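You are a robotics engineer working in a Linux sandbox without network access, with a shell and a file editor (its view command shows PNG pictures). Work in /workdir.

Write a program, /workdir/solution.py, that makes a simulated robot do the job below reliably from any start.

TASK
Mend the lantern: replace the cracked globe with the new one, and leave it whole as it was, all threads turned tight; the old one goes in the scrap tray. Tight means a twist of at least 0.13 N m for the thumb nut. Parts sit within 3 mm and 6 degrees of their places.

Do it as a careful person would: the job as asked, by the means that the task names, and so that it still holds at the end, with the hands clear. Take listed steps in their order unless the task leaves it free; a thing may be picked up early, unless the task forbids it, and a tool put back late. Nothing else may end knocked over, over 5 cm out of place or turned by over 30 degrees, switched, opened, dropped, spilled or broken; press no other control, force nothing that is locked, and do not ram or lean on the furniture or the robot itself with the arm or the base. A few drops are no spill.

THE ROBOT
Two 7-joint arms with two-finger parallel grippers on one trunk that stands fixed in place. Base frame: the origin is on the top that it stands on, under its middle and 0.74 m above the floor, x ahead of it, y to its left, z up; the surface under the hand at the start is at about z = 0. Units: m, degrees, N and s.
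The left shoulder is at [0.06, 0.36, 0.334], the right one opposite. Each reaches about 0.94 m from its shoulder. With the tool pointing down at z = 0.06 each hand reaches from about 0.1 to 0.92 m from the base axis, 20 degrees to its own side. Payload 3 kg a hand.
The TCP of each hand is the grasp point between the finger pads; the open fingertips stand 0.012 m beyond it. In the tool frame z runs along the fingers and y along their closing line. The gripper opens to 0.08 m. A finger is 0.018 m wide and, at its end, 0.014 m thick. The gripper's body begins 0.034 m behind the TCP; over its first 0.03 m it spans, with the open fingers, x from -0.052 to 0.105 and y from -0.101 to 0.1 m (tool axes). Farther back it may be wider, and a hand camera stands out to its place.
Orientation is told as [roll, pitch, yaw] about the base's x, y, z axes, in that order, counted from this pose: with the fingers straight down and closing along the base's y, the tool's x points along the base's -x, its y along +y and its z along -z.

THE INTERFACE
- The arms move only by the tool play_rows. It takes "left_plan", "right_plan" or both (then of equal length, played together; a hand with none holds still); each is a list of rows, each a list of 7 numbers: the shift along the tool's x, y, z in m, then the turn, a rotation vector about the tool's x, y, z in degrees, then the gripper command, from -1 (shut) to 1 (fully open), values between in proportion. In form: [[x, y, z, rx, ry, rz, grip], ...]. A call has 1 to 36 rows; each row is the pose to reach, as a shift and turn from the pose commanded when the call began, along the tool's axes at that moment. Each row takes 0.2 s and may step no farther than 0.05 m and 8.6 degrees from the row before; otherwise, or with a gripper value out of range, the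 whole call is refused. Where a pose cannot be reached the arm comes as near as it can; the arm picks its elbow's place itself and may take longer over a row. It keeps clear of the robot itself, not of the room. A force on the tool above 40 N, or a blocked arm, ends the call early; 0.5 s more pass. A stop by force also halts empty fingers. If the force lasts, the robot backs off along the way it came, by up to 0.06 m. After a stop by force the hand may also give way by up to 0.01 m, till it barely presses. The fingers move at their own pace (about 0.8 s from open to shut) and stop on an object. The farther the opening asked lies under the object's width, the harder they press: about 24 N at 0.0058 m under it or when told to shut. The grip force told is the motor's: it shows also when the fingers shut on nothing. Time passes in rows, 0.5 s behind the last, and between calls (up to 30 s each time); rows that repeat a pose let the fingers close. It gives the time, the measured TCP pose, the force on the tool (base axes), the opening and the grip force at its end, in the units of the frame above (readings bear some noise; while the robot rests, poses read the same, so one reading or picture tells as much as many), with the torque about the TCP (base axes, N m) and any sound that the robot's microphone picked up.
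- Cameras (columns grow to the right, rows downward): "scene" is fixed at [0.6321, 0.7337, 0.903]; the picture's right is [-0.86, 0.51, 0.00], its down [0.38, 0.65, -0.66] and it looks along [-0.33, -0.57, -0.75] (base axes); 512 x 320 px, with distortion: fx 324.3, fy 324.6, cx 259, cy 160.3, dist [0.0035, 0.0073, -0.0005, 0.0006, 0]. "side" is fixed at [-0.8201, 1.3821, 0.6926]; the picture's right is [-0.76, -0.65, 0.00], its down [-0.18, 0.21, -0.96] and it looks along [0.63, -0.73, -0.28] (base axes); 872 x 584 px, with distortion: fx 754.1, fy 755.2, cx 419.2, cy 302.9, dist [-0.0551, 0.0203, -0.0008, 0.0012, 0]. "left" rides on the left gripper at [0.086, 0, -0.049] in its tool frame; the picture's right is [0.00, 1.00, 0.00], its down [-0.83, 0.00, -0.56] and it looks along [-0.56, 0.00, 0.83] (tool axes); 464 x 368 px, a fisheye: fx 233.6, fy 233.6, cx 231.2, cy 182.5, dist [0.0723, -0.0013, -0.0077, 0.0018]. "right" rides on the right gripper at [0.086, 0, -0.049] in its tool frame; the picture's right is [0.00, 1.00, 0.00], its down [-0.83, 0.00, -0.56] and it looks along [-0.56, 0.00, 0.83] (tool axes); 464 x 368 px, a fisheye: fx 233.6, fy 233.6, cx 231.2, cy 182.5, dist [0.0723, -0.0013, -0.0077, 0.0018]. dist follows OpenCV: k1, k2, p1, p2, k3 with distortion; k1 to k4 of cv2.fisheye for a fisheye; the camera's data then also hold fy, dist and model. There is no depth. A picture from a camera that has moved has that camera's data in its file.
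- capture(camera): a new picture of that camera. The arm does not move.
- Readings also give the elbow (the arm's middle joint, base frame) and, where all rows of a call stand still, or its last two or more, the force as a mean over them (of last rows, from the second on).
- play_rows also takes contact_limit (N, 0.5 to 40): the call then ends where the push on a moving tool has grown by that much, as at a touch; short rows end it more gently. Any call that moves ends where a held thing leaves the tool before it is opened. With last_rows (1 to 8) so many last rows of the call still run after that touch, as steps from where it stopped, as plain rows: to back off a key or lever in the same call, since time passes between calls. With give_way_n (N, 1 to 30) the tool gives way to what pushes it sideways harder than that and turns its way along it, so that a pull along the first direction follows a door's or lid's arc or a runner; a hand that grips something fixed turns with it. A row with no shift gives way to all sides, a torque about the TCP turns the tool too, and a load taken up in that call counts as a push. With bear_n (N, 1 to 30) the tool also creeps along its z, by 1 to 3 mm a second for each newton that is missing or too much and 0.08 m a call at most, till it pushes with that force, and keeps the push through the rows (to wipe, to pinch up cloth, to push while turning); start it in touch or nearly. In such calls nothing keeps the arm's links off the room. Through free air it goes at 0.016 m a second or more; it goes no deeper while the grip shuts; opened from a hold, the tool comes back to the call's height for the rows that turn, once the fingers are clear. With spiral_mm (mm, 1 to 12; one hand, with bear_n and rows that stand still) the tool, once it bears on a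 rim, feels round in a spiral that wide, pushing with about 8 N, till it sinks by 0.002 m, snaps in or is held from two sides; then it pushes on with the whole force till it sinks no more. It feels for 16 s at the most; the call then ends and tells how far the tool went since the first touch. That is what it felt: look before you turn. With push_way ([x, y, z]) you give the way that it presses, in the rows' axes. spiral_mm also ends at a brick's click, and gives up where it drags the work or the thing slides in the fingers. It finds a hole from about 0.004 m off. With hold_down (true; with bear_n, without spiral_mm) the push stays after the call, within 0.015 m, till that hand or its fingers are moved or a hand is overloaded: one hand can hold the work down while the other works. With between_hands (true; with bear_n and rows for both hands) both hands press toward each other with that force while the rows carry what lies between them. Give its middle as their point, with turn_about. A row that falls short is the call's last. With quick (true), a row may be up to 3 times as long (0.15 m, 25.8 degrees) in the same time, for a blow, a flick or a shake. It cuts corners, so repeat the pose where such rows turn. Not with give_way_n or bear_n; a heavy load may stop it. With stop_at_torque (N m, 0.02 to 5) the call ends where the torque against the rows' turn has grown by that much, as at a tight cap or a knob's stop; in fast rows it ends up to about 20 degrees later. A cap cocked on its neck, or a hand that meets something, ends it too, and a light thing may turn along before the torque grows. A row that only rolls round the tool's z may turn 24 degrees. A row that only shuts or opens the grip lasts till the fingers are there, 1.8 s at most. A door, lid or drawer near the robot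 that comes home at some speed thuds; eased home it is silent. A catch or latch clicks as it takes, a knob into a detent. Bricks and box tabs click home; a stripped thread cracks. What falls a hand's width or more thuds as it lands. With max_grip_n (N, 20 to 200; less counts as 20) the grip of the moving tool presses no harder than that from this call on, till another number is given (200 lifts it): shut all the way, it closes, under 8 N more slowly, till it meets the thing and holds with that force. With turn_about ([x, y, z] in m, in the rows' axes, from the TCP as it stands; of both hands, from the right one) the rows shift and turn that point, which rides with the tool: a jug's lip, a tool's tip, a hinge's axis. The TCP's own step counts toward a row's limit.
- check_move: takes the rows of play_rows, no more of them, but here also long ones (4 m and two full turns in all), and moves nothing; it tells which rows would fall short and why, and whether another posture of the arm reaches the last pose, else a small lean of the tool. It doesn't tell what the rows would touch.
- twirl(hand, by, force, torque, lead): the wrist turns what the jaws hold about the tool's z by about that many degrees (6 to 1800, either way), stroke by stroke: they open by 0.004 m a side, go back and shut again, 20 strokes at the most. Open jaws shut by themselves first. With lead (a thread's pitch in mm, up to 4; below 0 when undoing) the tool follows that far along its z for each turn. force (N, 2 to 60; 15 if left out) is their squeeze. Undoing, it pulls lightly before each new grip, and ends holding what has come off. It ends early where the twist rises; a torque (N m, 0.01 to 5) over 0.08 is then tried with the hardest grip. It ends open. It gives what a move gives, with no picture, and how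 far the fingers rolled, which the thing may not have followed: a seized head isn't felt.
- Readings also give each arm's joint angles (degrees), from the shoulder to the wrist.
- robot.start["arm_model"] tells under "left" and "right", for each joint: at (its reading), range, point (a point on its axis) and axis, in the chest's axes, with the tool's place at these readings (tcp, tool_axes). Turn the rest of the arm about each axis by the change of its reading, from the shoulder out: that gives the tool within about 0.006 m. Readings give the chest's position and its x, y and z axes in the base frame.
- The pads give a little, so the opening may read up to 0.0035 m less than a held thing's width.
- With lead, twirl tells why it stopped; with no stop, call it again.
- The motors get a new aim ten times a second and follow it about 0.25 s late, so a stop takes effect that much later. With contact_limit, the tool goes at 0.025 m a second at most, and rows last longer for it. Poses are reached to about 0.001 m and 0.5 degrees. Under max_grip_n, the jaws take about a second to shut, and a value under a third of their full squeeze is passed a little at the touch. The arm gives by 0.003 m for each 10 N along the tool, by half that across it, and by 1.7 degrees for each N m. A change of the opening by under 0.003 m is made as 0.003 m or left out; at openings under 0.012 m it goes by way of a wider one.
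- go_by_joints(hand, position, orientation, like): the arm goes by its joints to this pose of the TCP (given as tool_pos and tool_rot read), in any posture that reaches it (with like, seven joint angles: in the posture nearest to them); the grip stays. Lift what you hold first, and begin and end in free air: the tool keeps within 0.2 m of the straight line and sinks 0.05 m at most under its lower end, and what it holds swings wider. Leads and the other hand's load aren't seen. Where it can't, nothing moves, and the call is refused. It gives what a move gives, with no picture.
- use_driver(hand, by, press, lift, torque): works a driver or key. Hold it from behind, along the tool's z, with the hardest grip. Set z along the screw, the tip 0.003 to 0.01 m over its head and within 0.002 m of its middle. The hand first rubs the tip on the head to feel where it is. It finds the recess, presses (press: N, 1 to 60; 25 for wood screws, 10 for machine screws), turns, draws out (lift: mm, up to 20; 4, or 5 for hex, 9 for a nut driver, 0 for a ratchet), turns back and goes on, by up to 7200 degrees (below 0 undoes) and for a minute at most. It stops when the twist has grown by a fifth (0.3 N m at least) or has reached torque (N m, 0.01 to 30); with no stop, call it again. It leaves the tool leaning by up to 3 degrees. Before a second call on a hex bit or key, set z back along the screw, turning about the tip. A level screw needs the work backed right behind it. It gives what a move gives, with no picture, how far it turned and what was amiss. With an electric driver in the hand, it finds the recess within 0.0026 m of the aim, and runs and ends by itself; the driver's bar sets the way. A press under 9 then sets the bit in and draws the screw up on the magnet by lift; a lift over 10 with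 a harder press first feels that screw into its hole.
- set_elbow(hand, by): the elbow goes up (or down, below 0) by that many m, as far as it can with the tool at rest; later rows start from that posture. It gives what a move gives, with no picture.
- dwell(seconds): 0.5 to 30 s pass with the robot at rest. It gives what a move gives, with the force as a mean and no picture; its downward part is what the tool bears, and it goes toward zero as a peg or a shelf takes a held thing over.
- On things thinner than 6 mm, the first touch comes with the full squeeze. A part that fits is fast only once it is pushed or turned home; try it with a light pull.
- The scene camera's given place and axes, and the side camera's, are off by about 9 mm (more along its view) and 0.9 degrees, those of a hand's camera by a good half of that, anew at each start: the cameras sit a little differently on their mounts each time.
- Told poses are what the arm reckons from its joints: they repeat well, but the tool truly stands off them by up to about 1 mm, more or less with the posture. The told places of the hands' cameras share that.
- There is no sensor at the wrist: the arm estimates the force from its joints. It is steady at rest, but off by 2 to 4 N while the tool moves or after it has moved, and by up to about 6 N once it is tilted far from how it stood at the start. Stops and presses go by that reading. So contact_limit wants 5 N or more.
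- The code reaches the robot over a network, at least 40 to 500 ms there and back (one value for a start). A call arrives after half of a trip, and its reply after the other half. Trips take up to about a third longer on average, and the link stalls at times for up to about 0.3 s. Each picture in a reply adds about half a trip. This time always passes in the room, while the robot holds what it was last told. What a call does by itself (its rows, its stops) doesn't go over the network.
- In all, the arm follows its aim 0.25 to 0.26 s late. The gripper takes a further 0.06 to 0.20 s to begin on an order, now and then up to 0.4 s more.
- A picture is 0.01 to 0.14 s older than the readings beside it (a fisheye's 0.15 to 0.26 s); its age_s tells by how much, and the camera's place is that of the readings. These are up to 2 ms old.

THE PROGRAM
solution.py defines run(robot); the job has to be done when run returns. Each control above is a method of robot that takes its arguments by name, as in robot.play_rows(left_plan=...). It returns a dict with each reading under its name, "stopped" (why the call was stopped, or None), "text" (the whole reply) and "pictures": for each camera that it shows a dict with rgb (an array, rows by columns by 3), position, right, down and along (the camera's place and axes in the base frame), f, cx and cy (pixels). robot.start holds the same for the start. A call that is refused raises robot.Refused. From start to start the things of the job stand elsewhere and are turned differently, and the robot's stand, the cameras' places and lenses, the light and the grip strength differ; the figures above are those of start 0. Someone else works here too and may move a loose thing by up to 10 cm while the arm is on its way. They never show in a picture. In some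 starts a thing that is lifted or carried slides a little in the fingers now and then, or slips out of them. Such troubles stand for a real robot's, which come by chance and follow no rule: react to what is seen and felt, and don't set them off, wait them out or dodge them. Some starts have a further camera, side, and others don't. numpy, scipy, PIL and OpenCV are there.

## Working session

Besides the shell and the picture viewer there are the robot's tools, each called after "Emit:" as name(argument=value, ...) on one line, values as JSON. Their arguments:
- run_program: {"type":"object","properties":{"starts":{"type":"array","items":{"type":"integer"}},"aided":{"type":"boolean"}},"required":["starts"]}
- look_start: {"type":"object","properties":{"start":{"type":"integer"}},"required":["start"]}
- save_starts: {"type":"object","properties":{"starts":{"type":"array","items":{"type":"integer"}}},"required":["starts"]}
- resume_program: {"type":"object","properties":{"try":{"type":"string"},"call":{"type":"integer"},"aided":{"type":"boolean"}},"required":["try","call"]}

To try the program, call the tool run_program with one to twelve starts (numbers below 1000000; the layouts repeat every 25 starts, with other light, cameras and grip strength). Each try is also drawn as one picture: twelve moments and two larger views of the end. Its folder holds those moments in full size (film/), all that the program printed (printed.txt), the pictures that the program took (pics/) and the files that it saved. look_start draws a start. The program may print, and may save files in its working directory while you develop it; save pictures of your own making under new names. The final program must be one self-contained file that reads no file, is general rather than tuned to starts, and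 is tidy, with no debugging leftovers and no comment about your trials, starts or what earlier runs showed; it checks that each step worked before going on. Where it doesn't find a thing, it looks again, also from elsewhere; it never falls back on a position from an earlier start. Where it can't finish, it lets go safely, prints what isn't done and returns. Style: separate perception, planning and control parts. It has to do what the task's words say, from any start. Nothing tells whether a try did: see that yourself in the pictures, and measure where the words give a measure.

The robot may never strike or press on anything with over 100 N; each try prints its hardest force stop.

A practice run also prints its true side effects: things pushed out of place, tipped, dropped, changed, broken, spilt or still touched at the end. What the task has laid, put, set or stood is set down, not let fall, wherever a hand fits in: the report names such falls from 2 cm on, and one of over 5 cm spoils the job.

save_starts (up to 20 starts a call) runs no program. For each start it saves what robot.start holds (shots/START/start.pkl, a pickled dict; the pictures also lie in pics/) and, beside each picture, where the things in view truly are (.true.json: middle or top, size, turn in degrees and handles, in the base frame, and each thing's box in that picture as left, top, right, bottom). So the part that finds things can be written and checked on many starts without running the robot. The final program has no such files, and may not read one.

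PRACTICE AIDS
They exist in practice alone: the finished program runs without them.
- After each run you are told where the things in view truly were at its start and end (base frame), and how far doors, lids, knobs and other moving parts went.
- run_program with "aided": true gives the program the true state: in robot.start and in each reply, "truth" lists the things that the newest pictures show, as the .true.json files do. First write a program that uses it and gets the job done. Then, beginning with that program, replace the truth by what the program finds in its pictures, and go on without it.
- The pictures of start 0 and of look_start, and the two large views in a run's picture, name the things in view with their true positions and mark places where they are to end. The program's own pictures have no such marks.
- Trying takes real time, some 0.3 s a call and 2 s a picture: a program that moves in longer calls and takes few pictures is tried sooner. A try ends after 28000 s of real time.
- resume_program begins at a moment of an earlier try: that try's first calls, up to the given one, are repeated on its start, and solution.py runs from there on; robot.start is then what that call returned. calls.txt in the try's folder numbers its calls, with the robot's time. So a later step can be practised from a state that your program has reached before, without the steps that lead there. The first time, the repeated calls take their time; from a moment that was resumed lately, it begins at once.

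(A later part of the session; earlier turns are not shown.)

View /workdir/pics/scenes.png

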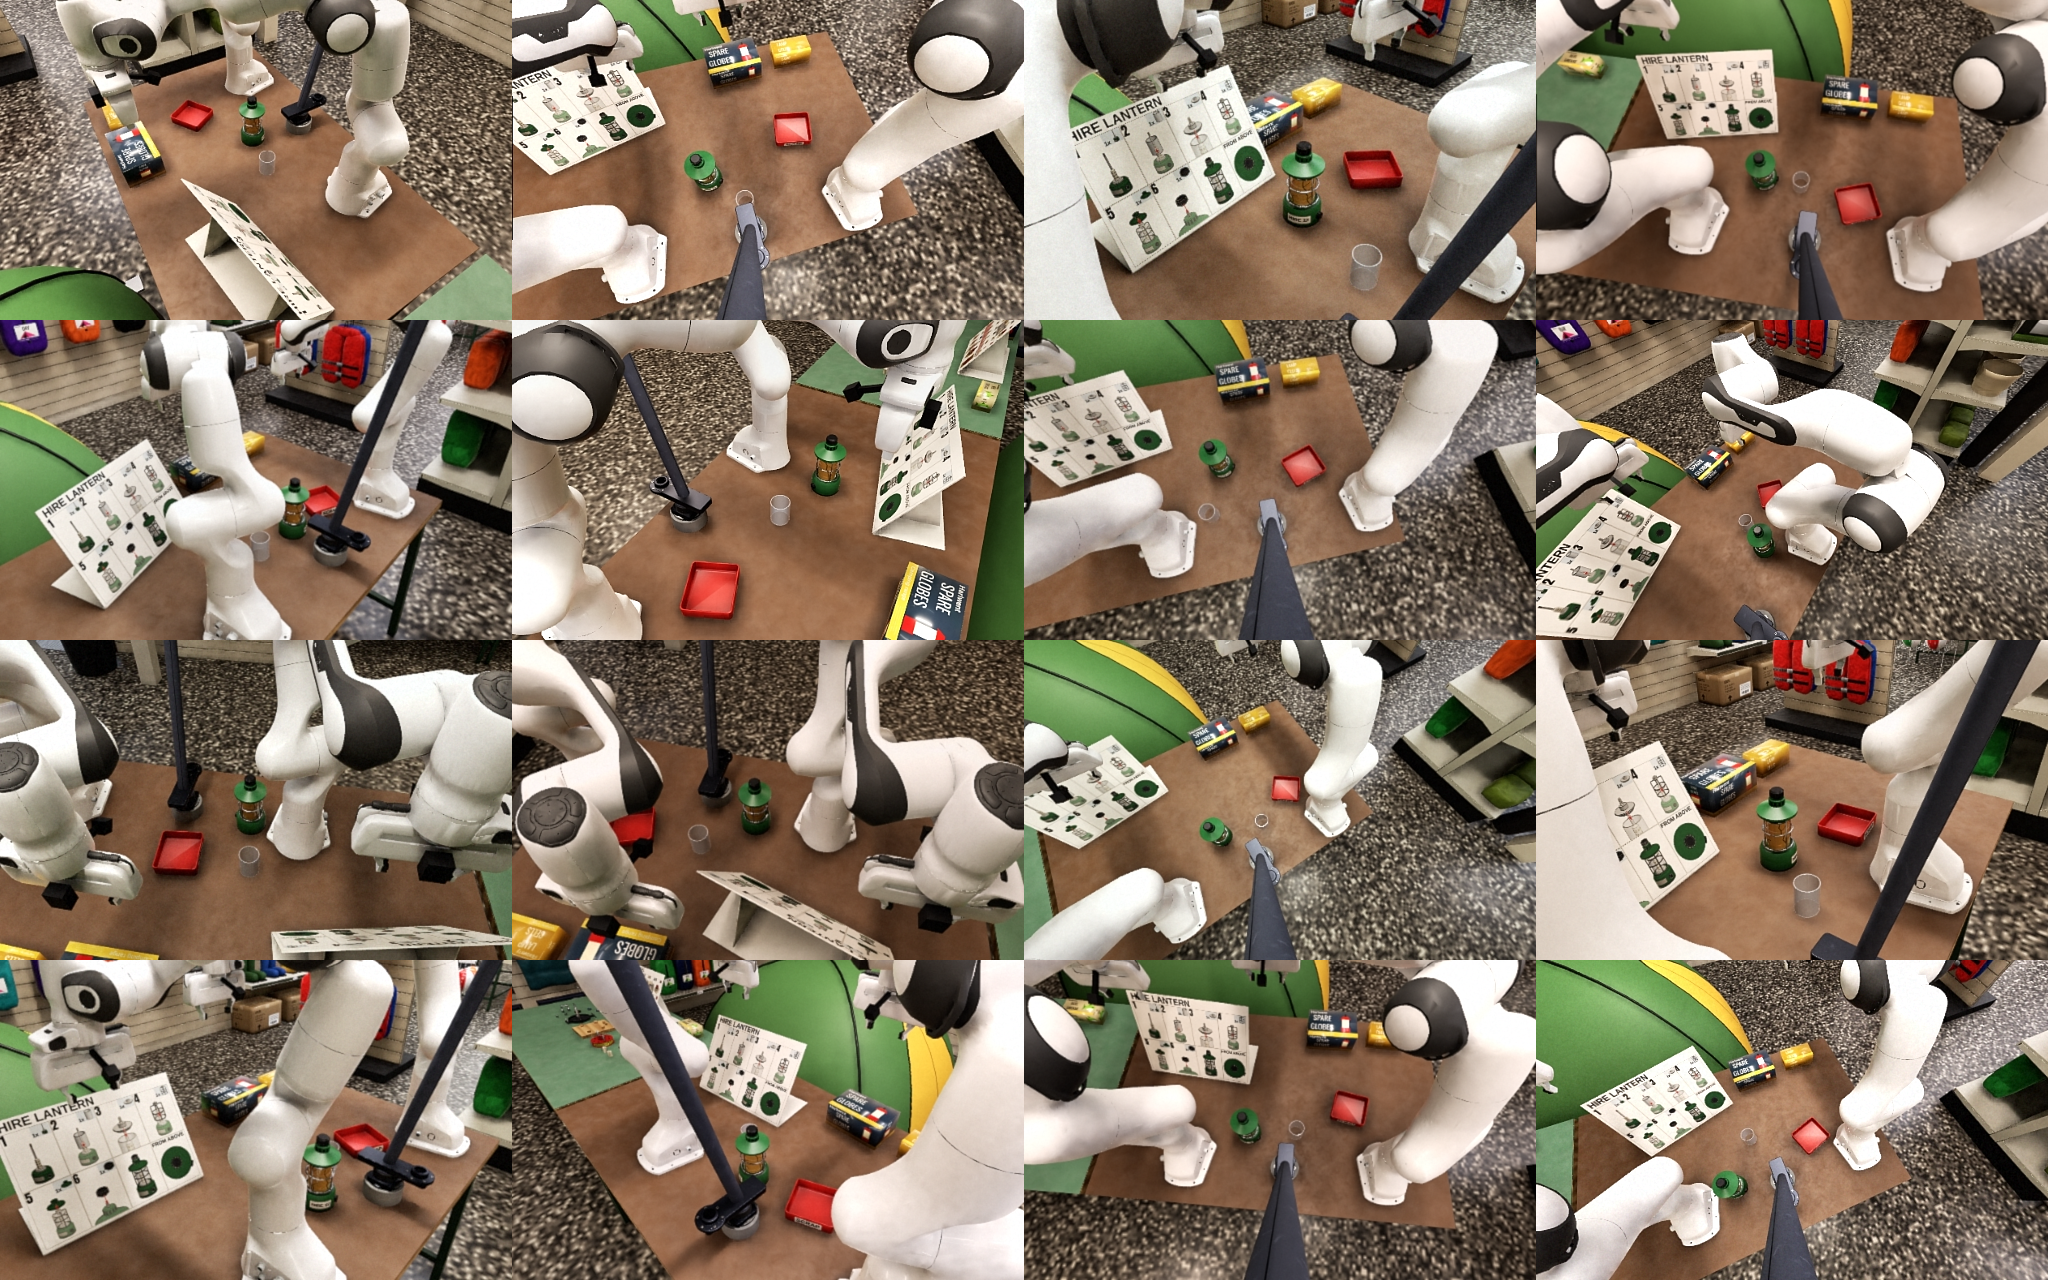

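View /workdir/pics/board.png

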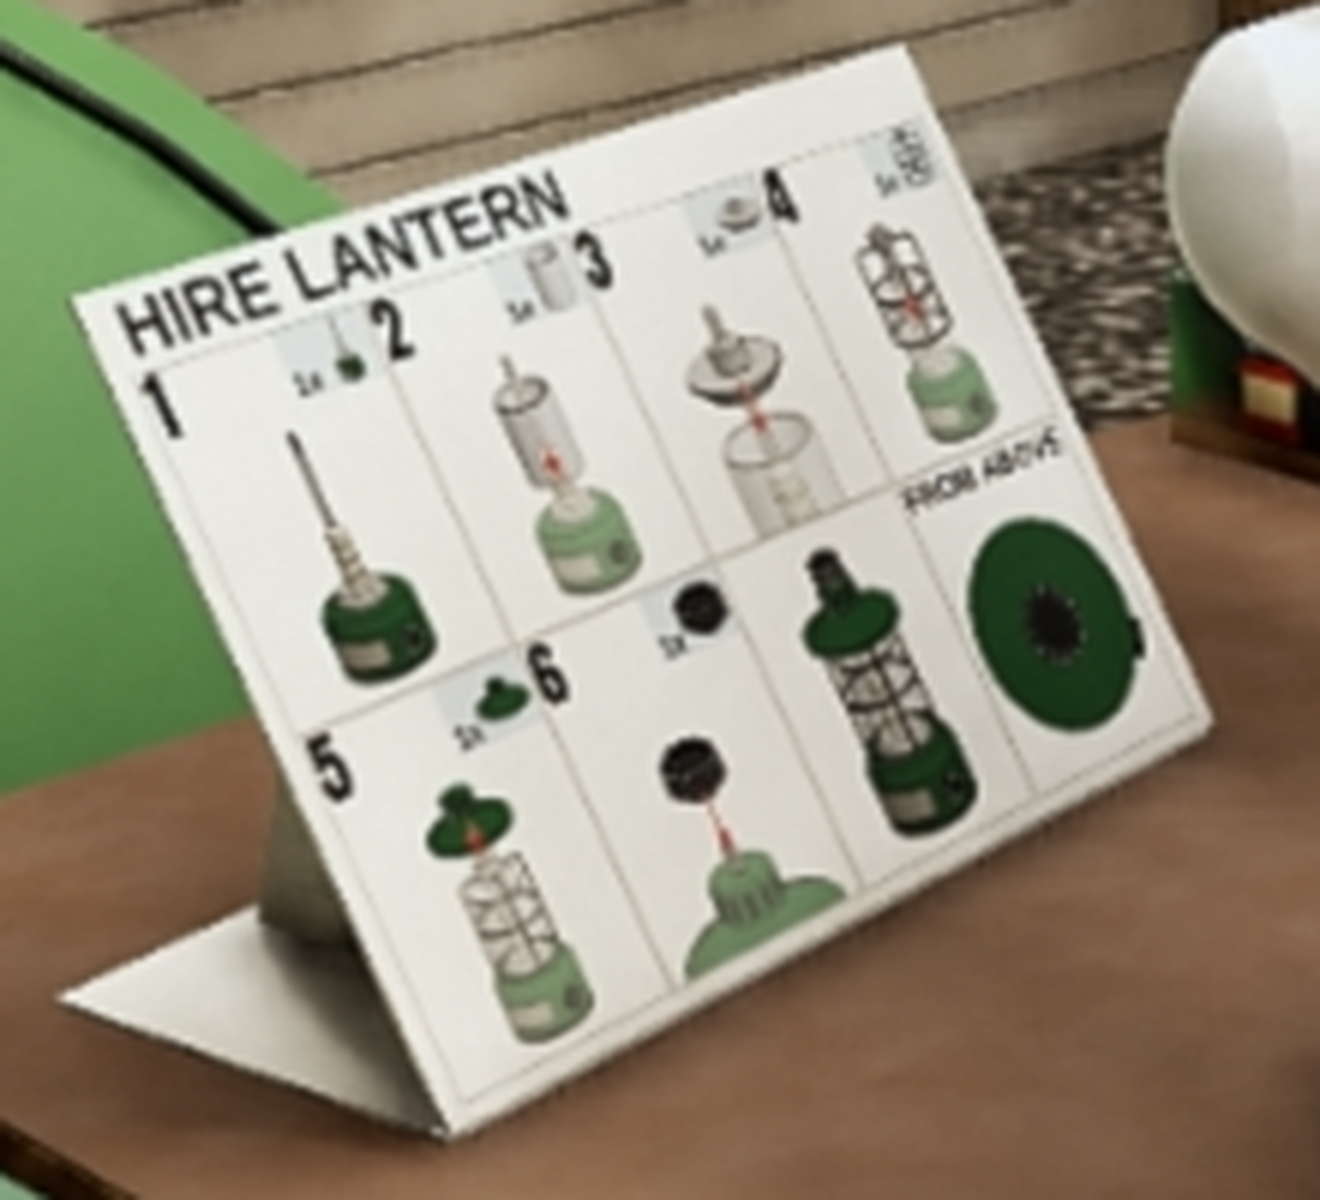

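View /workdir/pics/lant.png

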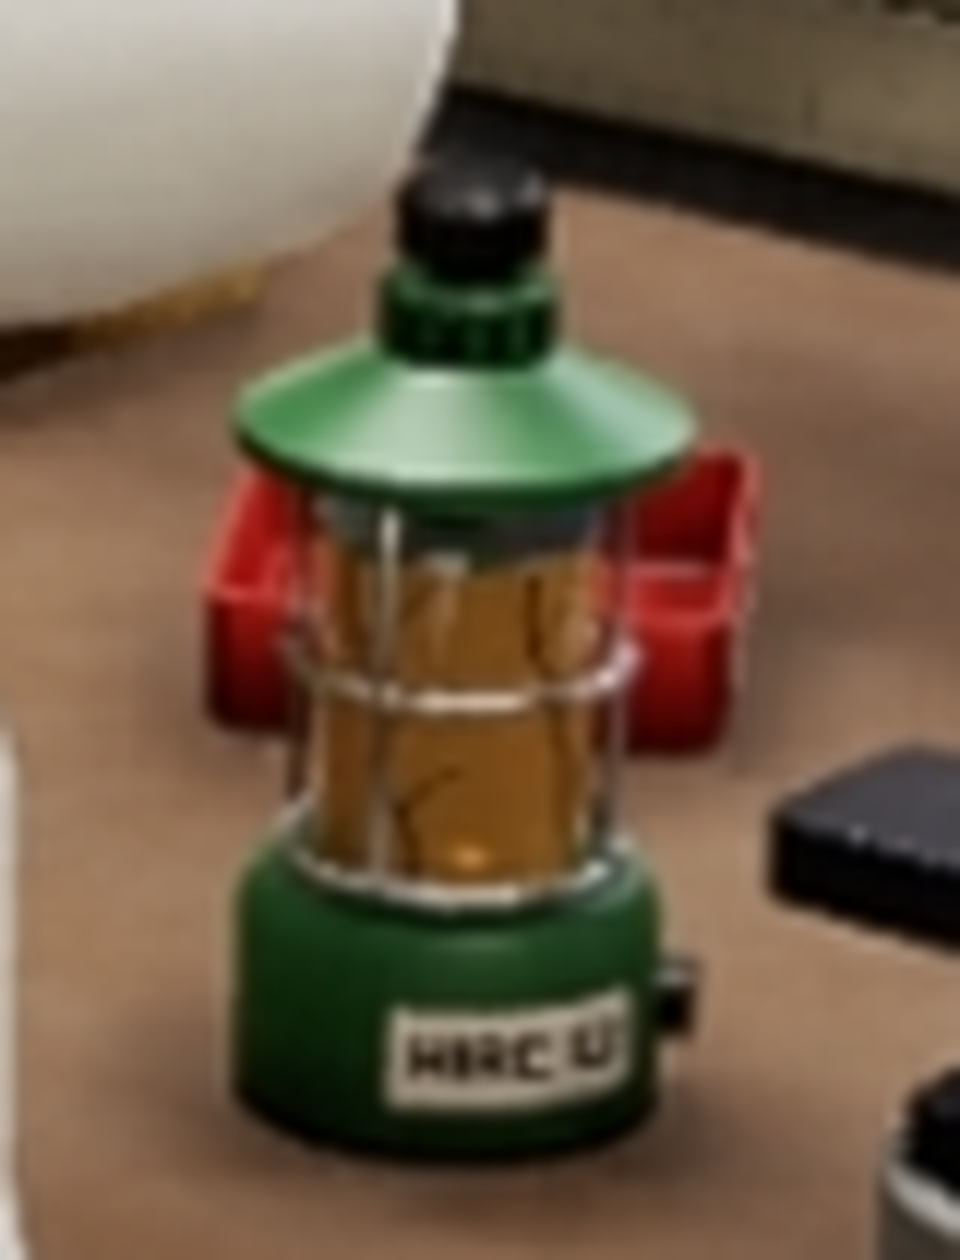

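```bash
cd /workdir; cat > /tmp/lay.py <<'E'
import json,glob,pickle
import numpy as np
from PIL import Image, ImageDraw
for s in range(25):
    th={}
    for f in glob.glob(f'shots/{s}/pics/*.true.json'):
        for t in json.load(open(f))['things']: th[t['name']]=t
    st=pickle.load(open(f'shots/{s}/start.pkl','rb'))
    g=lambda n: (th[n].get('centre',th[n].get('top'))[:2]+[th[n]['yaw']]) if n in th else None
    print(s, 'side' in st['pictures'],'L',g('thumb nut'),'N',g('new globe'),'T',g('lamp scrap'),'leaf',g('leaflet'),'box',g('spare globes box'), [n for n in th if n not in ('thumb nut','new globe','lamp scrap','leaflet','spare globes box','lantern base','lantern reflector','wire guard','lantern hood','cracked globe','scrap tray','lamp cells box')])
    print('     ', st['left_tool_pos'], st['right_tool_pos'], st['left_tool_rot'], st['right_tool_rot'], st['pictures']['scene']['position'], st['arm_model']['left']['point'][0], st['pictures']['left']['f'], st['pictures']['left']['rgb'].shape, st['pictures']['scene']['rgb'].shape)
E
python3 /tmp/lay.py
python3 -c "
from PIL import Image
W=Image.new('RGB',(512*3,320*3))
for s in range(16,25):
    k=s-16
    W.paste(Image.open(f'shots/{s}/pics/000_scene.png'),((k%3)*512,(k//3)*320))
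W.save('pics/scenes2.png')
"
```

```text
0 True L [0.189, -0.037, -124.0] N [0.224, 0.122, -163.0] T [0.339, -0.261, -59.0] leaf None box [0.6, -0.15, -89.0] []
      [0.594, 0.0354, 0.3665] [0.5236, -0.4302, 0.4262] [0.0, -0.1, -0.1] [-0.1, 0.0, 0.0] [0.6321 0.7337 0.903 ] [0.06, 0.36, 0.0] 233.6 (368, 464, 3) (320, 512, 3)
1 True L [0.217, 0.093, -98.0] N [0.098, -0.007, -36.0] T [0.314, -0.241, -102.0] leaf [0.526, 0.433, -78.0] box [0.65, -0.1, -89.0] []
      [0.4676, 0.2342, 0.3199] [0.4793, -0.0744, 0.3988] [0.0, 0.0, 0.0] [0.0, 0.0, 0.1] [-0.1012 -0.0179  0.8759] [0.06, 0.36, 0.0] 233.6 (368, 464, 3) (320, 512, 3)
2 True L [0.341, -0.223, -148.0] N [0.132, -0.17, -170.0] T [0.312, -0.461, 47.0] leaf [0.573, -0.068, -87.0] box [0.65, -0.4, -89.0] []
      [0.5518, -0.0921, 0.3172] [0.3114, -0.4329, 0.351] [0.0, 0.1, 0.0] [0.0, 0.0, 0.1] [-0.1221  0.3071  0.6774] [0.06, 0.36, 0.0] 233.6 (368, 464, 3) (320, 512, 3)
3 True L [0.189, 0.166, -66.0] N [0.184, 0.037, 86.0] T [0.143, -0.161, -71.0] leaf [0.431, 0.377, -78.0] box [0.55, -0.1, -89.0] []
      [0.3974, 0.4704, 0.4008] [0.6163, 0.0037, 0.4077] [0.0, 0.0, 0.0] [0.0, 0.0, 0.0] [-0.0979  0.0099  0.8769] [0.06, 0.36, 0.0] 233.6 (368, 464, 3) (320, 512, 3)
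4 True L [0.152, -0.017, -53.0] N [0.158, 0.135, -162.0] T [0.16, -0.189, -113.0] leaf [0.475, 0.372, -75.0] box [0.6, -0.05, -89.0] []
      [0.6287, 0.0318, 0.3269] [0.4668, -0.4068, 0.3306] [0.0, 0.0, 0.0] [0.0, 0.0, 0.0] [-0.4599  0.8704  0.8838] [0.06, 0.36, 0.0] 233.6 (368, 464, 3) (320, 512, 3)
5 True L [0.286, 0.319, -99.0] N [0.224, 0.132, 171.0] T [0.194, -0.158, -65.0] leaf [0.524, 0.435, -77.0] box [0.65, 0.0, -89.0] []
      [0.3614, 0.5487, 0.3508] [0.4763, 0.0938, 0.4126] [0.0, 0.1, 0.0] [0.0, 0.0, -0.1] [ 0.5328 -0.4589  0.806 ] [0.06, 0.36, 0.0] 233.6 (368, 464, 3) (320, 512, 3)
6 True L [0.259, 0.142, -81.0] N [0.084, 0.205, -97.0] T [0.194, -0.16, -72.0] leaf [0.437, 0.549, -80.0] box [0.6, 0.0, -89.0] []
      [0.4479, 0.5018, 0.3352] [0.5825, 0.0115, 0.4222] [0.0, 0.0, 0.1] [0.0, 0.0, -0.1] [-0.1051 -0.0113  0.8723] [0.06, 0.36, 0.0] 233.6 (368, 464, 3) (320, 512, 3)
7 True L [0.16, -0.227, -24.0] N [0.281, -0.263, -132.0] T [0.285, -0.449, 140.0] leaf [0.561, 0.131, -71.0] box None []
      [0.4796, -0.072, 0.398] [0.3062, -0.4311, 0.4145] [0.0, 0.0, 0.0] [0.1, 0.0, 0.0] [-0.1158 -0.0666  0.8928] [0.06, 0.36, 0.0] 233.6 (368, 464, 3) (320, 512, 3)
8 True L [0.022, 0.21, -79.0] N [0.184, 0.235, 46.0] T [0.175, 0.032, -174.0] leaf [0.407, 0.547, -78.0] box [0.55, 0.0, -89.0] []
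      [0.4108, 0.5316, 0.4153] [0.4845, 0.0244, 0.3224] [-0.1, 0.1, 0.1] [0.1, -0.1, 0.2] [0.7486 0.3482 0.8867] [0.06, 0.36, 0.0] 233.6 (368, 464, 3) (320, 512, 3)
9 True L [0.077, 0.15, -129.0] N [0.191, 0.014, -141.0] T [0.184, -0.205, -70.0] leaf [0.401, 0.332, -106.0] box [0.55, -0.05, -89.0] []
      [0.4347, 0.5121, 0.3826] [0.5308, 0.0578, 0.3349] [0.0, 0.0, 0.0] [-0.1, -0.1, 0.2] [0.7242 0.3383 0.9492] [0.06, 0.36, 0.0] 233.6 (368, 464, 3) (320, 512, 3)
10 True L [0.181, 0.099, -153.0] N [0.131, -0.081, -10.0] T [0.218, -0.263, -127.0] leaf [0.588, 0.44, -82.0] box [0.65, -0.1, -89.0] []
      [0.451, 0.3316, 0.3396] [0.6946, -0.36, 0.3405] [0.0, 0.0, 0.0] [0.1, -0.1, 0.2] [-0.1089 -0.0324  0.8752] [0.06, 0.36, 0.0] 233.6 (368, 464, 3) (320, 512, 3)
11 True L [0.324, -0.244, -65.0] N [0.183, -0.146, -74.0] T [0.246, -0.45, -85.0] leaf [0.553, 0.024, -88.0] box None []
      [0.5746, -0.0067, 0.3324] [0.3554, -0.5197, 0.3781] [0.0, -0.1, 0.0] [0.0, 0.0, 0.0] [-0.1589  0.4118  0.6594] [0.06, 0.36, 0.0] 233.6 (368, 464, 3) (320, 512, 3)
12 True L [0.108, 0.139, -134.0] N [0.173, -0.004, 137.0] T [0.16, -0.164, -113.0] leaf [0.511, 0.472, -95.0] box [0.6, -0.05, -89.0] []
      [0.4496, 0.4989, 0.3256] [0.5464, 0.0651, 0.3892] [0.0, 0.0, 0.0] [0.1, 0.0, 0.0] [-0.3253  0.8322  0.7011] [0.06, 0.36, 0.0] 233.6 (368, 464, 3) (320, 512, 3)
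13 True L [0.126, 0.087, -126.0] N [0.211, 0.202, -70.0] T [0.17, -0.106, -65.0] leaf [0.409, 0.421, -83.0] box [0.55, 0.0, -89.0] []
      [0.4367, 0.5102, 0.3788] [0.4835, -0.0389, 0.3969] [0.0, 0.0, 0.0] [0.0, 0.0, 0.0] [-0.2655 -0.385   0.7239] [0.06, 0.36, 0.0] 233.6 (368, 464, 3) (320, 512, 3)
14 True L [0.125, 0.146, -97.0] N [0.141, -0.032, -145.0] T [0.255, -0.236, -101.0] leaf [0.444, 0.378, -94.0] box [0.6, -0.15, -89.0] []
      [0.4316, 0.5213, 0.3288] [0.5499, 0.1059, 0.321] [-0.1, 0.0, -0.1] [0.0, 0.0, 0.1] [-0.1034  0.0059  0.8728] [0.06, 0.36, 0.0] 233.6 (368, 464, 3) (320, 512, 3)
15 True L [0.048, 0.188, -103.0] N [0.225, 0.073, 104.0] T [0.13, -0.183, -71.0] leaf [0.467, 0.325, -74.0] box None []
      [0.3977, 0.5165, 0.4184] [0.6946, -0.3605, 0.3901] [-0.1, 0.1, 0.0] [0.0, -0.1, 0.0] [-0.102  -0.0241  0.877 ] [0.06, 0.36, 0.0] 233.6 (368, 464, 3) (320, 512, 3)
16 True L [0.131, -0.122, -84.0] N [0.358, -0.354, 97.0] T [0.143, -0.551, -125.0] leaf [0.504, 0.167, -71.0] box [0.65, -0.4, -89.0] []
      [0.4773, -0.09, 0.3336] [0.3704, -0.5605, 0.3298] [0.0, 0.0, 0.0] [0.0, 0.0, 0.0] [ 0.8344 -0.5754  0.8239] [0.06, 0.36, 0.0] 233.6 (368, 464, 3) (320, 512, 3)
17 True L [0.189, 0.094, -56.0] N [0.217, 0.228, -72.0] T [0.16, -0.065, -173.0] leaf [0.437, 0.522, -70.0] box [0.6, -0.05, -89.0] []
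      [0.4421, 0.4601, 0.3639] [0.5979, -0.02, 0.3719] [0.0, 0.0, 0.0] [0.1, -0.1, 0.0] [-0.1114 -0.5971  1.1462] [0.06, 0.36, 0.0] 233.6 (368, 464, 3) (320, 512, 3)
18 True L [0.17, 0.199, -94.0] N [0.029, 0.105, -114.0] T [0.142, -0.061, -105.0] leaf [0.432, 0.428, -109.0] box [0.55, -0.1, -89.0] []
      [0.3902, 0.5468, 0.3826] [0.483, 0.0461, 0.398] [0.0, -0.1, 0.0] [0.0, 0.0, 0.0] [-0.5162 -0.2831  0.3645] [0.06, 0.36, 0.0] 233.6 (368, 464, 3) (320, 512, 3)
19 True L [0.096, 0.194, -74.0] N [0.201, 0.206, -13.0] T [0.108, -0.139, -116.0] leaf [0.421, 0.51, -90.0] box [0.55, -0.05, -89.0] []
      [0.3813, 0.5787, 0.4266] [0.5768, 0.0303, 0.3533] [0.0, 0.0, 0.0] [0.0, 0.0, -0.1] [-0.0998  0.0102  0.8757] [0.06, 0.36, 0.0] 233.6 (368, 464, 3) (320, 512, 3)
20 True L [0.302, -0.279, -64.0] N [0.118, -0.146, -10.0] T [0.142, -0.536, -91.0] leaf [0.594, 0.073, -78.0] box [0.65, -0.4, -89.0] []
      [0.5245, -0.0042, 0.363] [0.3947, -0.4511, 0.3403] [0.0, 0.0, 0.0] [0.0, 0.0, 0.1] [0.4222 0.5224 0.7854] [0.06, 0.36, 0.0] 233.6 (368, 464, 3) (320, 512, 3)
21 True L [0.109, -0.186, -111.0] N [0.242, -0.384, -29.0] T [0.26, -0.557, -110.0] leaf [0.558, 0.109, -83.0] box [0.65, -0.4, -89.0] []
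      [0.6239, -0.0054, 0.3358] [0.3692, -0.4294, 0.3862] [0.0, 0.0, 0.0] [-0.1, 0.1, 0.0] [-0.1087 -0.0408  0.879 ] [0.06, 0.36, 0.0] 233.6 (368, 464, 3) (320, 512, 3)
22 True L [0.239, 0.215, -145.0] N [0.077, 0.229, -170.0] T [0.168, -0.078, -66.0] leaf [0.587, 0.295, -90.0] box [0.6, -0.05, -89.0] []
      [0.413, 0.5291, 0.3553] [0.6947, -0.3597, 0.3551] [0.0, 0.0, 0.0] [0.0, 0.0, 0.0] [-0.103   0.0202  0.8753] [0.06, 0.36, 0.0] 233.6 (368, 464, 3) (320, 512, 3)
23 True L [0.15, -0.11, -27.0] N [0.292, 0.059, -11.0] T [0.304, -0.312, -126.0] leaf [0.619, 0.228, -88.0] box [0.65, -0.2, -89.0] []
      [0.5508, -0.0987, 0.3533] [0.4059, -0.4914, 0.361] [0.1, 0.0, 0.1] [0.3, 0.0, -0.2] [-0.1028 -0.0286  0.8777] [0.06, 0.36, 0.0] 233.6 (368, 464, 3) (320, 512, 3)
24 True L [0.259, 0.197, -121.0] N [0.102, 0.216, 10.0] T [0.171, 0.008, -92.0] leaf [0.486, 0.481, -84.0] box [0.55, 0.0, -89.0] []
      [0.4461, 0.5245, 0.4078] [0.5963, 0.0081, 0.3921] [0.0, 0.1, 0.0] [0.1, 0.0, 0.0] [-0.1626 -0.247   0.8196] [0.06, 0.36, 0.0] 233.6 (368, 464, 3) (320, 512, 3)
```

View /workdir/pics/scenes2.png

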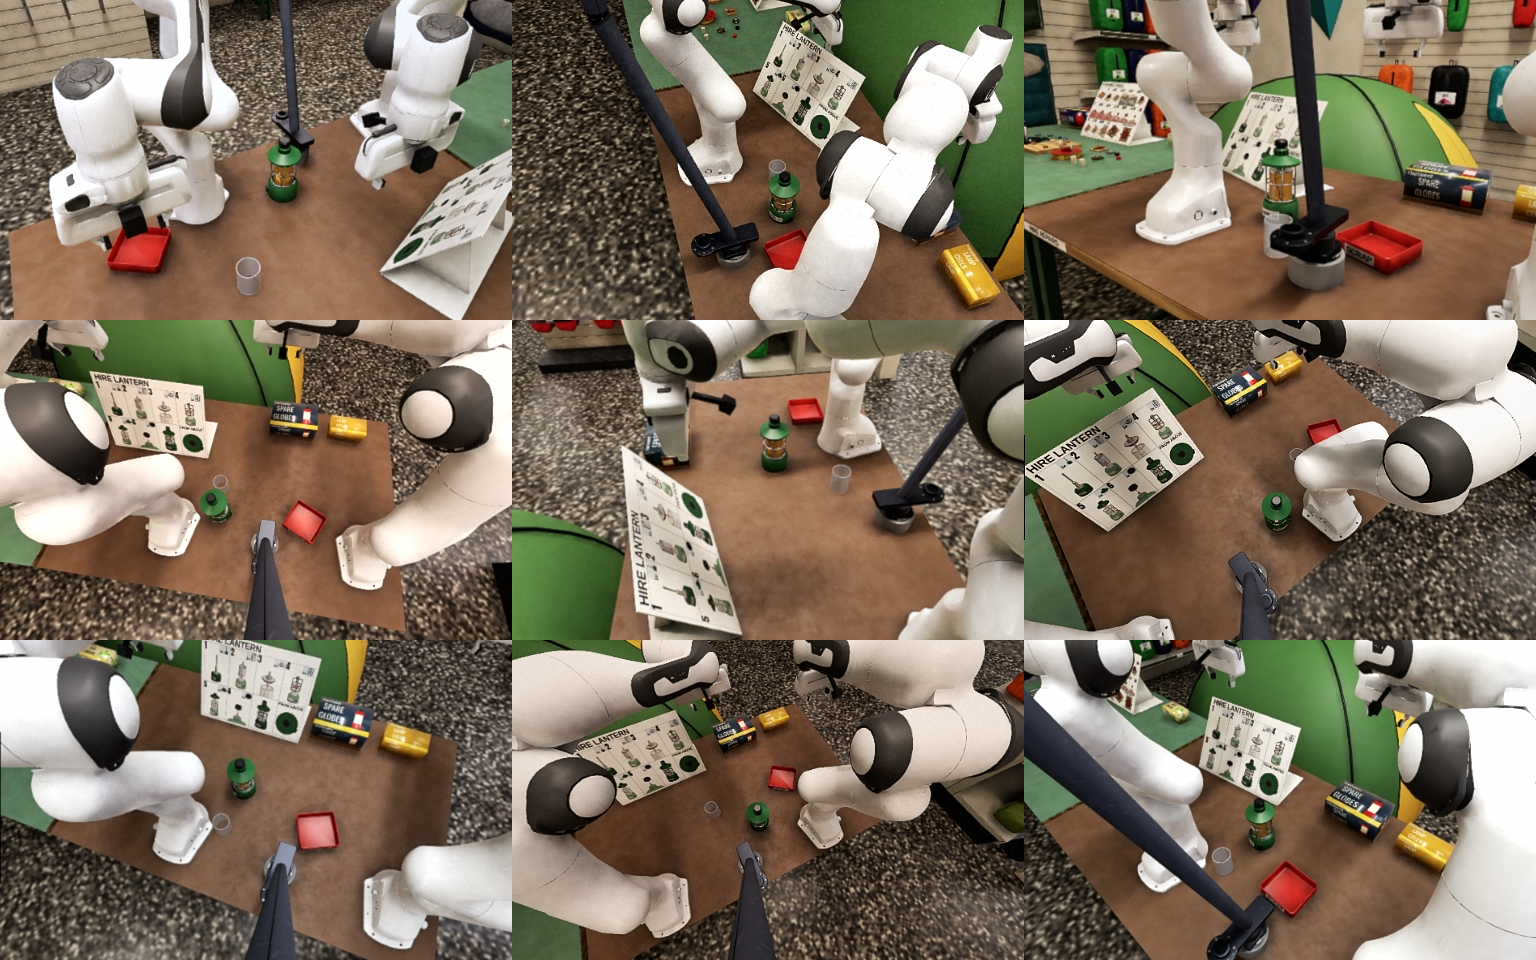

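```bash
mkdir -p /workdir/dev && cd /workdir/dev && cat > base.py <<'E'
import numpy as np, cv2, pickle, time
from scipy.spatial.transform import Rotation as Rot
R0=np.diag([-1.,1.,-1.])
def rpy2R(r): return Rot.from_euler('xyz',r,degrees=True).as_matrix()@R0
def R2rpy(R): return Rot.from_matrix(R@R0).as_euler('xyz',degrees=True)
def toolR(az,tilt):
    """camera on top / far side; az = heading of the fingers"""
    a=np.radians(az);t=np.radians(tilt)
    h=np.array([np.cos(a),np.sin(a),0]);u=np.array([0,0,1.])
    z=np.sin(t)*h-np.cos(t)*u; x=np.cos(t)*h+np.sin(t)*u
    return np.column_stack([x,np.cross(z,x),z])
class Bot:
    def __init__(s,robot):
        s.r=robot; s.last=robot.start; s.grip={'left':1.,'right':1.}
        s.cmd={h:s.pose(h) for h in('left','right')}
        s.truth={}; s.note(robot.start); s.n=0
    def note(s,rep):
        s.last=rep
        t=rep.get('truth')
        if t:
            for x in (t['things'] if isinstance(t,dict) else t): s.truth[x['name']]=x
        return rep
    def pose(s,h): return np.array(s.last[h+'_tool_pos']),rpy2R(s.last[h+'_tool_rot'])
    def show(s,h,tag=''):
        l=s.last
        print(tag,h,'t',l['time_s'],'pos',l[h+'_tool_pos'],'rot',l[h+'_tool_rot'],'F',l[h+'_contact_force'],'T',l[h+'_torque'],'open',l[h+'_opening'],'gf',l[h+'_grip_force'],'q',l[h+'_joint angles'],'stopped',l['stopped'])
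    def move(s,h,p=None,R=None,grip=None,step=0.04,astep=8.,hold=0,**kw):
        p0,Rc=s.cmd[h]
        p=p0 if p is None else np.array(p,float); R=Rc if R is None else R
        if grip is not None: s.grip[h]=grip
        rv=Rot.from_matrix(Rc.T@R).as_rotvec()
        n=int(max(1,np.ceil(np.linalg.norm(p-p0)/step),np.ceil(np.degrees(np.linalg.norm(rv))/astep)))
        poses=[(p0+(p-p0)*k/n,Rc@Rot.from_rotvec(rv*k/n).as_matrix()) for k in range(1,n+1)]
        poses+= [poses[-1]]*hold
        while poses:
            ch,poses=poses[:36],poses[36:]
            pc,Rk=s.cmd[h]
            rows=[[*map(float,Rk.T@(a-pc)),*map(float,Rot.from_matrix(Rk.T@b).as_rotvec(degrees=True)),float(s.grip[h])] for a,b in ch]
            rep=s.note(s.r.play_rows(**{h+'_plan':rows},**kw))
            if rep['stopped']:
                s.cmd[h]=s.pose(h); break
            s.cmd[h]=ch[-1]
        return rep
    def joints(s,h,p,R,like=None):
        kw={} if like is None else {'like':[float(x) for x in like]}
        rep=s.note(s.r.go_by_joints(hand=h,position=[float(x) for x in p],orientation=[float(x) for x in R2rpy(R)],**kw))
        s.cmd[h]=s.pose(h) if rep['stopped'] else (np.array(p,float),R)
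        return rep
    def snap(s,cam,name=None):
        rep=s.r.capture(camera=cam)
        t=rep.get('truth')
        if t:
            for x in (t['things'] if isinstance(t,dict) else t): s.truth[x['name']]=x
        pic=rep['pictures'][cam]
        if name:
            pickle.dump({'pic':pic,'truth':dict(s.truth),'read':{k:v for k,v in s.last.items() if k not in('pictures','truth','text')}},open(name+'.pkl','wb'))
            cv2.imwrite(name+'.png',pic['rgb'][:,:,::-1])
        return pic
CAMP=np.array([0.086,0,-0.049])
def look(campos,target,):
    """tool pose with the camera at campos looking at target, camera on top"""
    d=np.array(target,float)-campos
    az=np.degrees(np.arctan2(d[1],d[0])); t=np.degrees(np.arctan2(np.hypot(d[0],d[1]),-d[2]))
    R=toolR(az,t+34.2)
    return np.array(campos)-R@CAMP,R
def look_under(campos,target):
    d=np.array(target,float)-campos
    az=np.degrees(np.arctan2(d[1],d[0])); t=np.degrees(np.arctan2(np.hypot(d[0],d[1]),-d[2]))
    R=toolR(az+180,-(t-34.2))
    return np.array(campos)-R@CAMP,R
E
cat > e1.py <<'E'
def run(robot):
    b=Bot(robot)
    print(robot.start.keys()); print(robot.start.get('truth'))
    L=np.array(b.truth['thumb nut']['centre'][:2])
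    h='left'
    # board
    p,R=look_under(np.array([0.33,0.18,0.33]),[0.5,0.36,0.15])
    b.move(h,p+[0,0,0.05],R); b.show(h); print(b.last['text']); print(b.last.keys())
    b.snap(h,'board')
    h='right'
    for i,(az,d,z,tz) in enumerate([(70,0.15,0.3,0.15),(70,0.16,0.2,0.12),(70,0.16,0.13,0.11)]):
        a=np.radians(az)
        p,R=look_under(np.array([L[0]-d*np.cos(a),L[1]-d*np.sin(a),z]),[*L,tz])
        print(robot.check_move(right_plan=[[0,0,0.01,0,0,0,1]])['text'] if i==0 else '')
        b.move(h,p,R); b.show(h)
        b.snap(h,f'l{i}')
        b.snap('side',f's{i}')
E
cat base.py e1.py > ../solution.py
```

```text
(no output)
```

Emit:
run_program(starts=[0], aided=true)

```text
start 0: the program ran to its end; ended at 11 s after 12 calls; force stops 0; side effects: none; picture: runs/003_start0/film.png
truly, at the start (base frame, m): lantern base middle [0.187, -0.039, 0.095], turned -124.0 degrees; new globe middle [0.224, 0.122, 0.035], turned -163.0 degrees; lantern reflector middle [0.189, -0.037, 0.126], turned -124.0 degrees; wire guard middle [0.189, -0.037, 0.101], turned -124.0 degrees; lantern hood middle [0.189, -0.037, 0.158], turned -124.0 degrees; thumb nut middle [0.189, -0.037, 0.186], turned -124.0 degrees; cracked globe middle [0.189, -0.037, 0.087], turned -124.0 degrees; lamp scrap top [0.339, -0.261, 0.004], turned -59.0 degrees; spare globes box middle [0.6, -0.15, 0.045], turned -89.0 degrees; lamp cells box middle [0.6, -0.39, 0.035], turned -92.0 degrees
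truly, at the end (base frame, m): lantern base middle [0.187, -0.039, 0.095], turned -124.0 degrees; new globe middle [0.224, 0.122, 0.035], turned -163.0 degrees; lantern reflector middle [0.189, -0.037, 0.126], turned -124.0 degrees; wire guard middle [0.189, -0.037, 0.101], turned -124.0 degrees; lantern hood middle [0.189, -0.037, 0.158], turned -124.0 degrees; thumb nut middle [0.189, -0.037, 0.186], turned -124.0 degrees; cracked globe middle [0.189, -0.037, 0.087], turned -124.0 degrees; lamp scrap top [0.339, -0.261, 0.004], turned -59.0 degrees; leaflet middle [0.454, 0.418, 0.133], turned -81.0 degrees; scrap tray middle [0.339, -0.261, 0.018], turned -59.0 degrees
_top_z': [0.176, 0.196]}, {'name': 'cracked globe', 'centre': [0.189, -0.037, 0.087], 'size': [0.056, 0.056, 0.07], 'yaw': -124.0, 'tilt': 0, 'foot_top_z': [0.052, 0.122]}, {'name': 'lamp scrap', 'top': [0.339, -0.261, 0.004], 'size': [0.124, 0.114], 'yaw': -59.0}, {'name': 'spare globes box', 'centre': [0.6, -0.15, 0.045], 'size': [0.2, 0.13, 0.09], 'yaw': -89.0, 'tilt': 0, 'foot_top_z': [0.0, 0.09]}, {'name': 'lamp cells box', 'centre': [0.6, -0.39, 0.035], 'size': [0.15, 0.08, 0.07], 'yaw': -92.0, 'tilt': 0, 'foot_top_z': [0.0, 0.07]}]
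 left t 3.0 pos [0.3971, 0.2497, 0.3637] rot [0.0, -20.0, 46.7] F [1.6, 1.5, -2.6] T [0.0, 0.13, -0.05] open 0.08 gf 0.1 q [17.9, -40.9, 7.8, 153.7, -15.7, 61.2, 77.8] stopped None
time_s: 3.0
left_tool_pos: [0.3971, 0.2497, 0.3637]
left_tool_rot: [0.0, -20.0, 46.7]
left_contact_force: [1.6, 1.5, -2.6]
left_torque: [0.0, 0.13, -0.05]
left_opening: 0.08
left_grip_force: 0.1
left_joint angles: [17.9, -40.9, 7.8, 153.7, -15.7, 61.2, 77.8]
left_elbow: [-0.081, 0.394, 0.627]
right_tool_pos: [0.5236, -0.4303, 0.4262]
right_tool_rot: [-0.1, 0.0, 0.0]
right_contact_force: [-0.3, 1.0, -0.7]
right_torque: [-0.11, -0.03, 0.0]
right_opening: 0.08
right_grip_force: 0.0
right_joint angles: [-7.9, -16.6, -0.6, 122.7, -0.3, 73.9, -8.4]
right_elbow: [0.0489, -0.359, 0.6599]
left joints allow a turn about the tool's z of: [330.0, -90.0]
chest position: [-0.0002, -0.0001, 0.3341]
chest axes: [[1.0, 0.0, 0.0], [0.0, 1.0, 0.0], [0.0, 0.0, 1.0]]
dict_keys(['stopped', 'text', 'time_s', 'left_tool_pos', 'left_tool_rot', 'left_contact_force', 'left_torque', 'left_opening', 'left_grip_force', 'left_joint angles', 'left_elbow', 'right_tool_pos', 'right_tool_rot', 'right_contact_force', 'right_torque', 'right_opening', 'right_grip_force', 'right_joint angles', 'right_elbow', "left joints allow a turn about the tool's z of", 'chest position', 'chest axes', 'truth', 'pictures'])
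every row is in reach
 right t 7.0 pos [0.1695, -0.0905, 0.2678] rot [0.0, -10.9, 69.9] F [0.6, 1.2, -0.2] T [-0.07, 0.04, 0.02] open 0.08 gf 0.1 q [43.7, -57.9, 29.4, 173.8, 32.9, 53.4, -25.5] stopped None

 right t 8.9 pos [0.1693, -0.0907, 0.2512] rot [-0.2, -15.3, 70.0] F [0.6, 1.2, -0.1] T [-0.08, 0.15, 0.16] open 0.08 gf 0.1 q [16.3, -87.5, 59.9, 173.7, 71.2, 80.5, -49.1] stopped None

 right t 10.4 pos [0.1692, -0.0909, 0.2494] rot [-0.2, -16.1, 69.9] F [-1.6, 0.2, -0.9] T [0.04, -0.1, -0.03] open 0.08 gf 0.0 q [11.3, -98.3, 63.6, 173.8, 77.3, 91.0, -51.6] stopped None
```

```bash
cd /workdir; ls -R runs/003_start0; cat runs/003_start0/calls.txt | cut -c1-200; ls
```

```text
runs/003_start0:
board.pkl
board.png
calls.txt
film
film.png
l0.pkl
l0.png
l1.pkl
l1.png
l2.pkl
l2.png
pics
printed.txt
s0.pkl
s0.png
s1.pkl
s1.png
s2.pkl
s2.png
solution.py

runs/003_start0/film:
00_0s.png
01_0s.png
02_0s.png
03_7s.png
04_7s.png
05_7s.png
06_7s.png
07_7s.png
08_7s.png
09_11s.png
10_11s.png
11_11s.png

runs/003_start0/pics:
000_left.json
000_left.png
000_right.json
000_right.png
000_scene.json
000_scene.png
000_side.json
000_side.png
002_left.json
002_left.png
006_right.json
006_right.png
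007_side.json
007_side.png
009_right.json
009_right.png
010_side.json
010_side.png
012_right.json
012_right.png
013_side.json
013_side.png
1 3.0 s play_rows
2 3.2 s capture
3 3.5 s check_move
4 7.0 s play_rows
5 7.3 s capture
6 7.6 s capture
7 8.9 s play_rows
8 9.1 s capture
9 9.4 s capture
10 10.4 s play_rows
11 10.6 s capture
12 10.9 s capture
dev
pics
runs
shots
solution.py
start0
```

View /workdir/runs/003_start0/film.png

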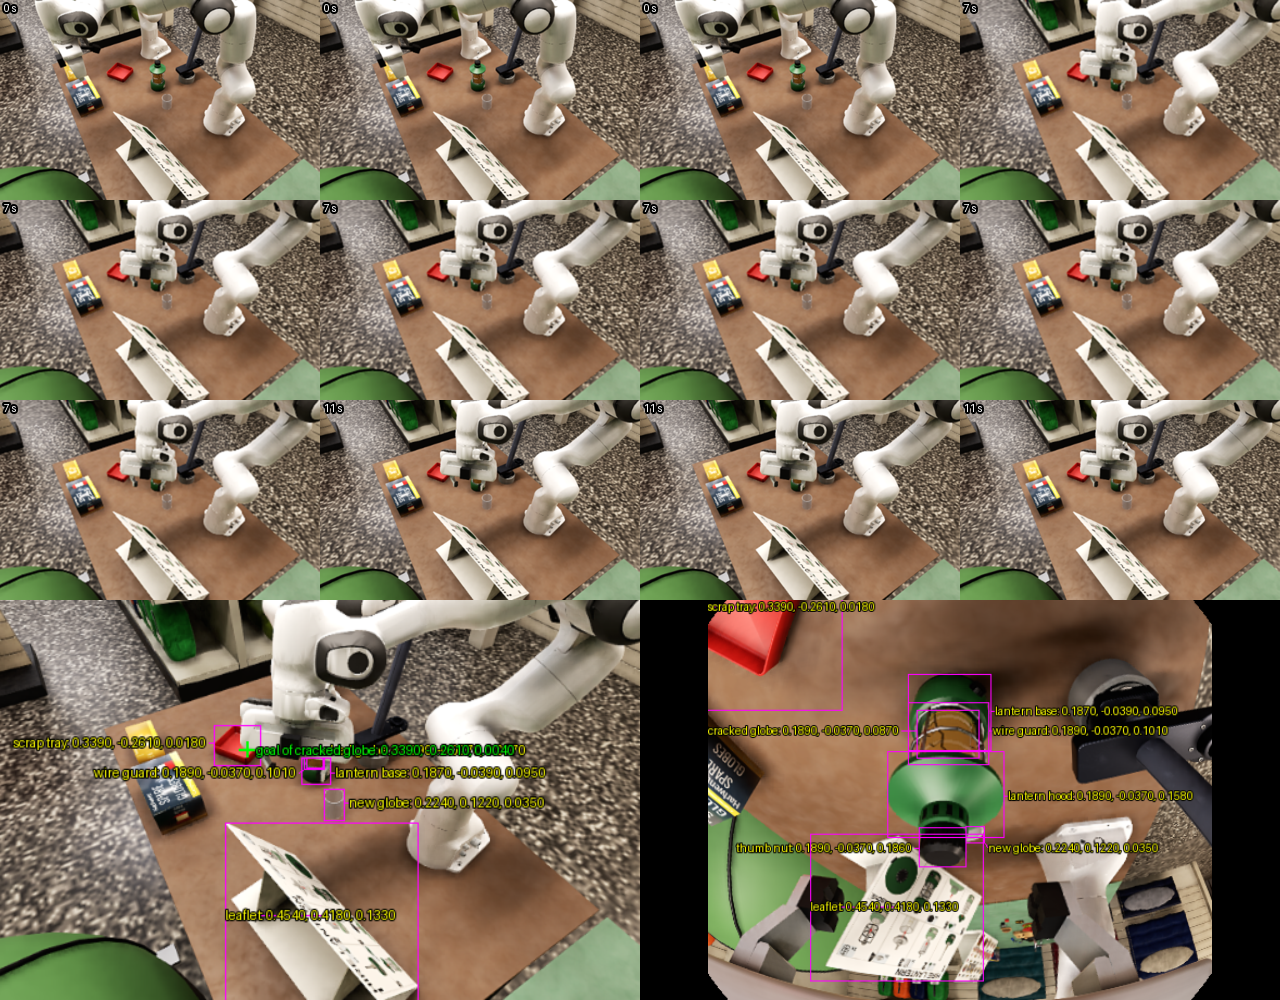

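```bash
cd /workdir; python3 -c "
from PIL import Image
r='runs/003_start0/'
a=Image.open(r+'board.png').rotate(180).resize((1392,1104),Image.LANCZOS); a.save('pics/a.png')
b=Image.open(r+'l2.png').rotate(180).crop((150,80,310,310)).resize((800,1150),Image.LANCZOS); b.save('pics/b.png')
"
```

```text
(no output)
```

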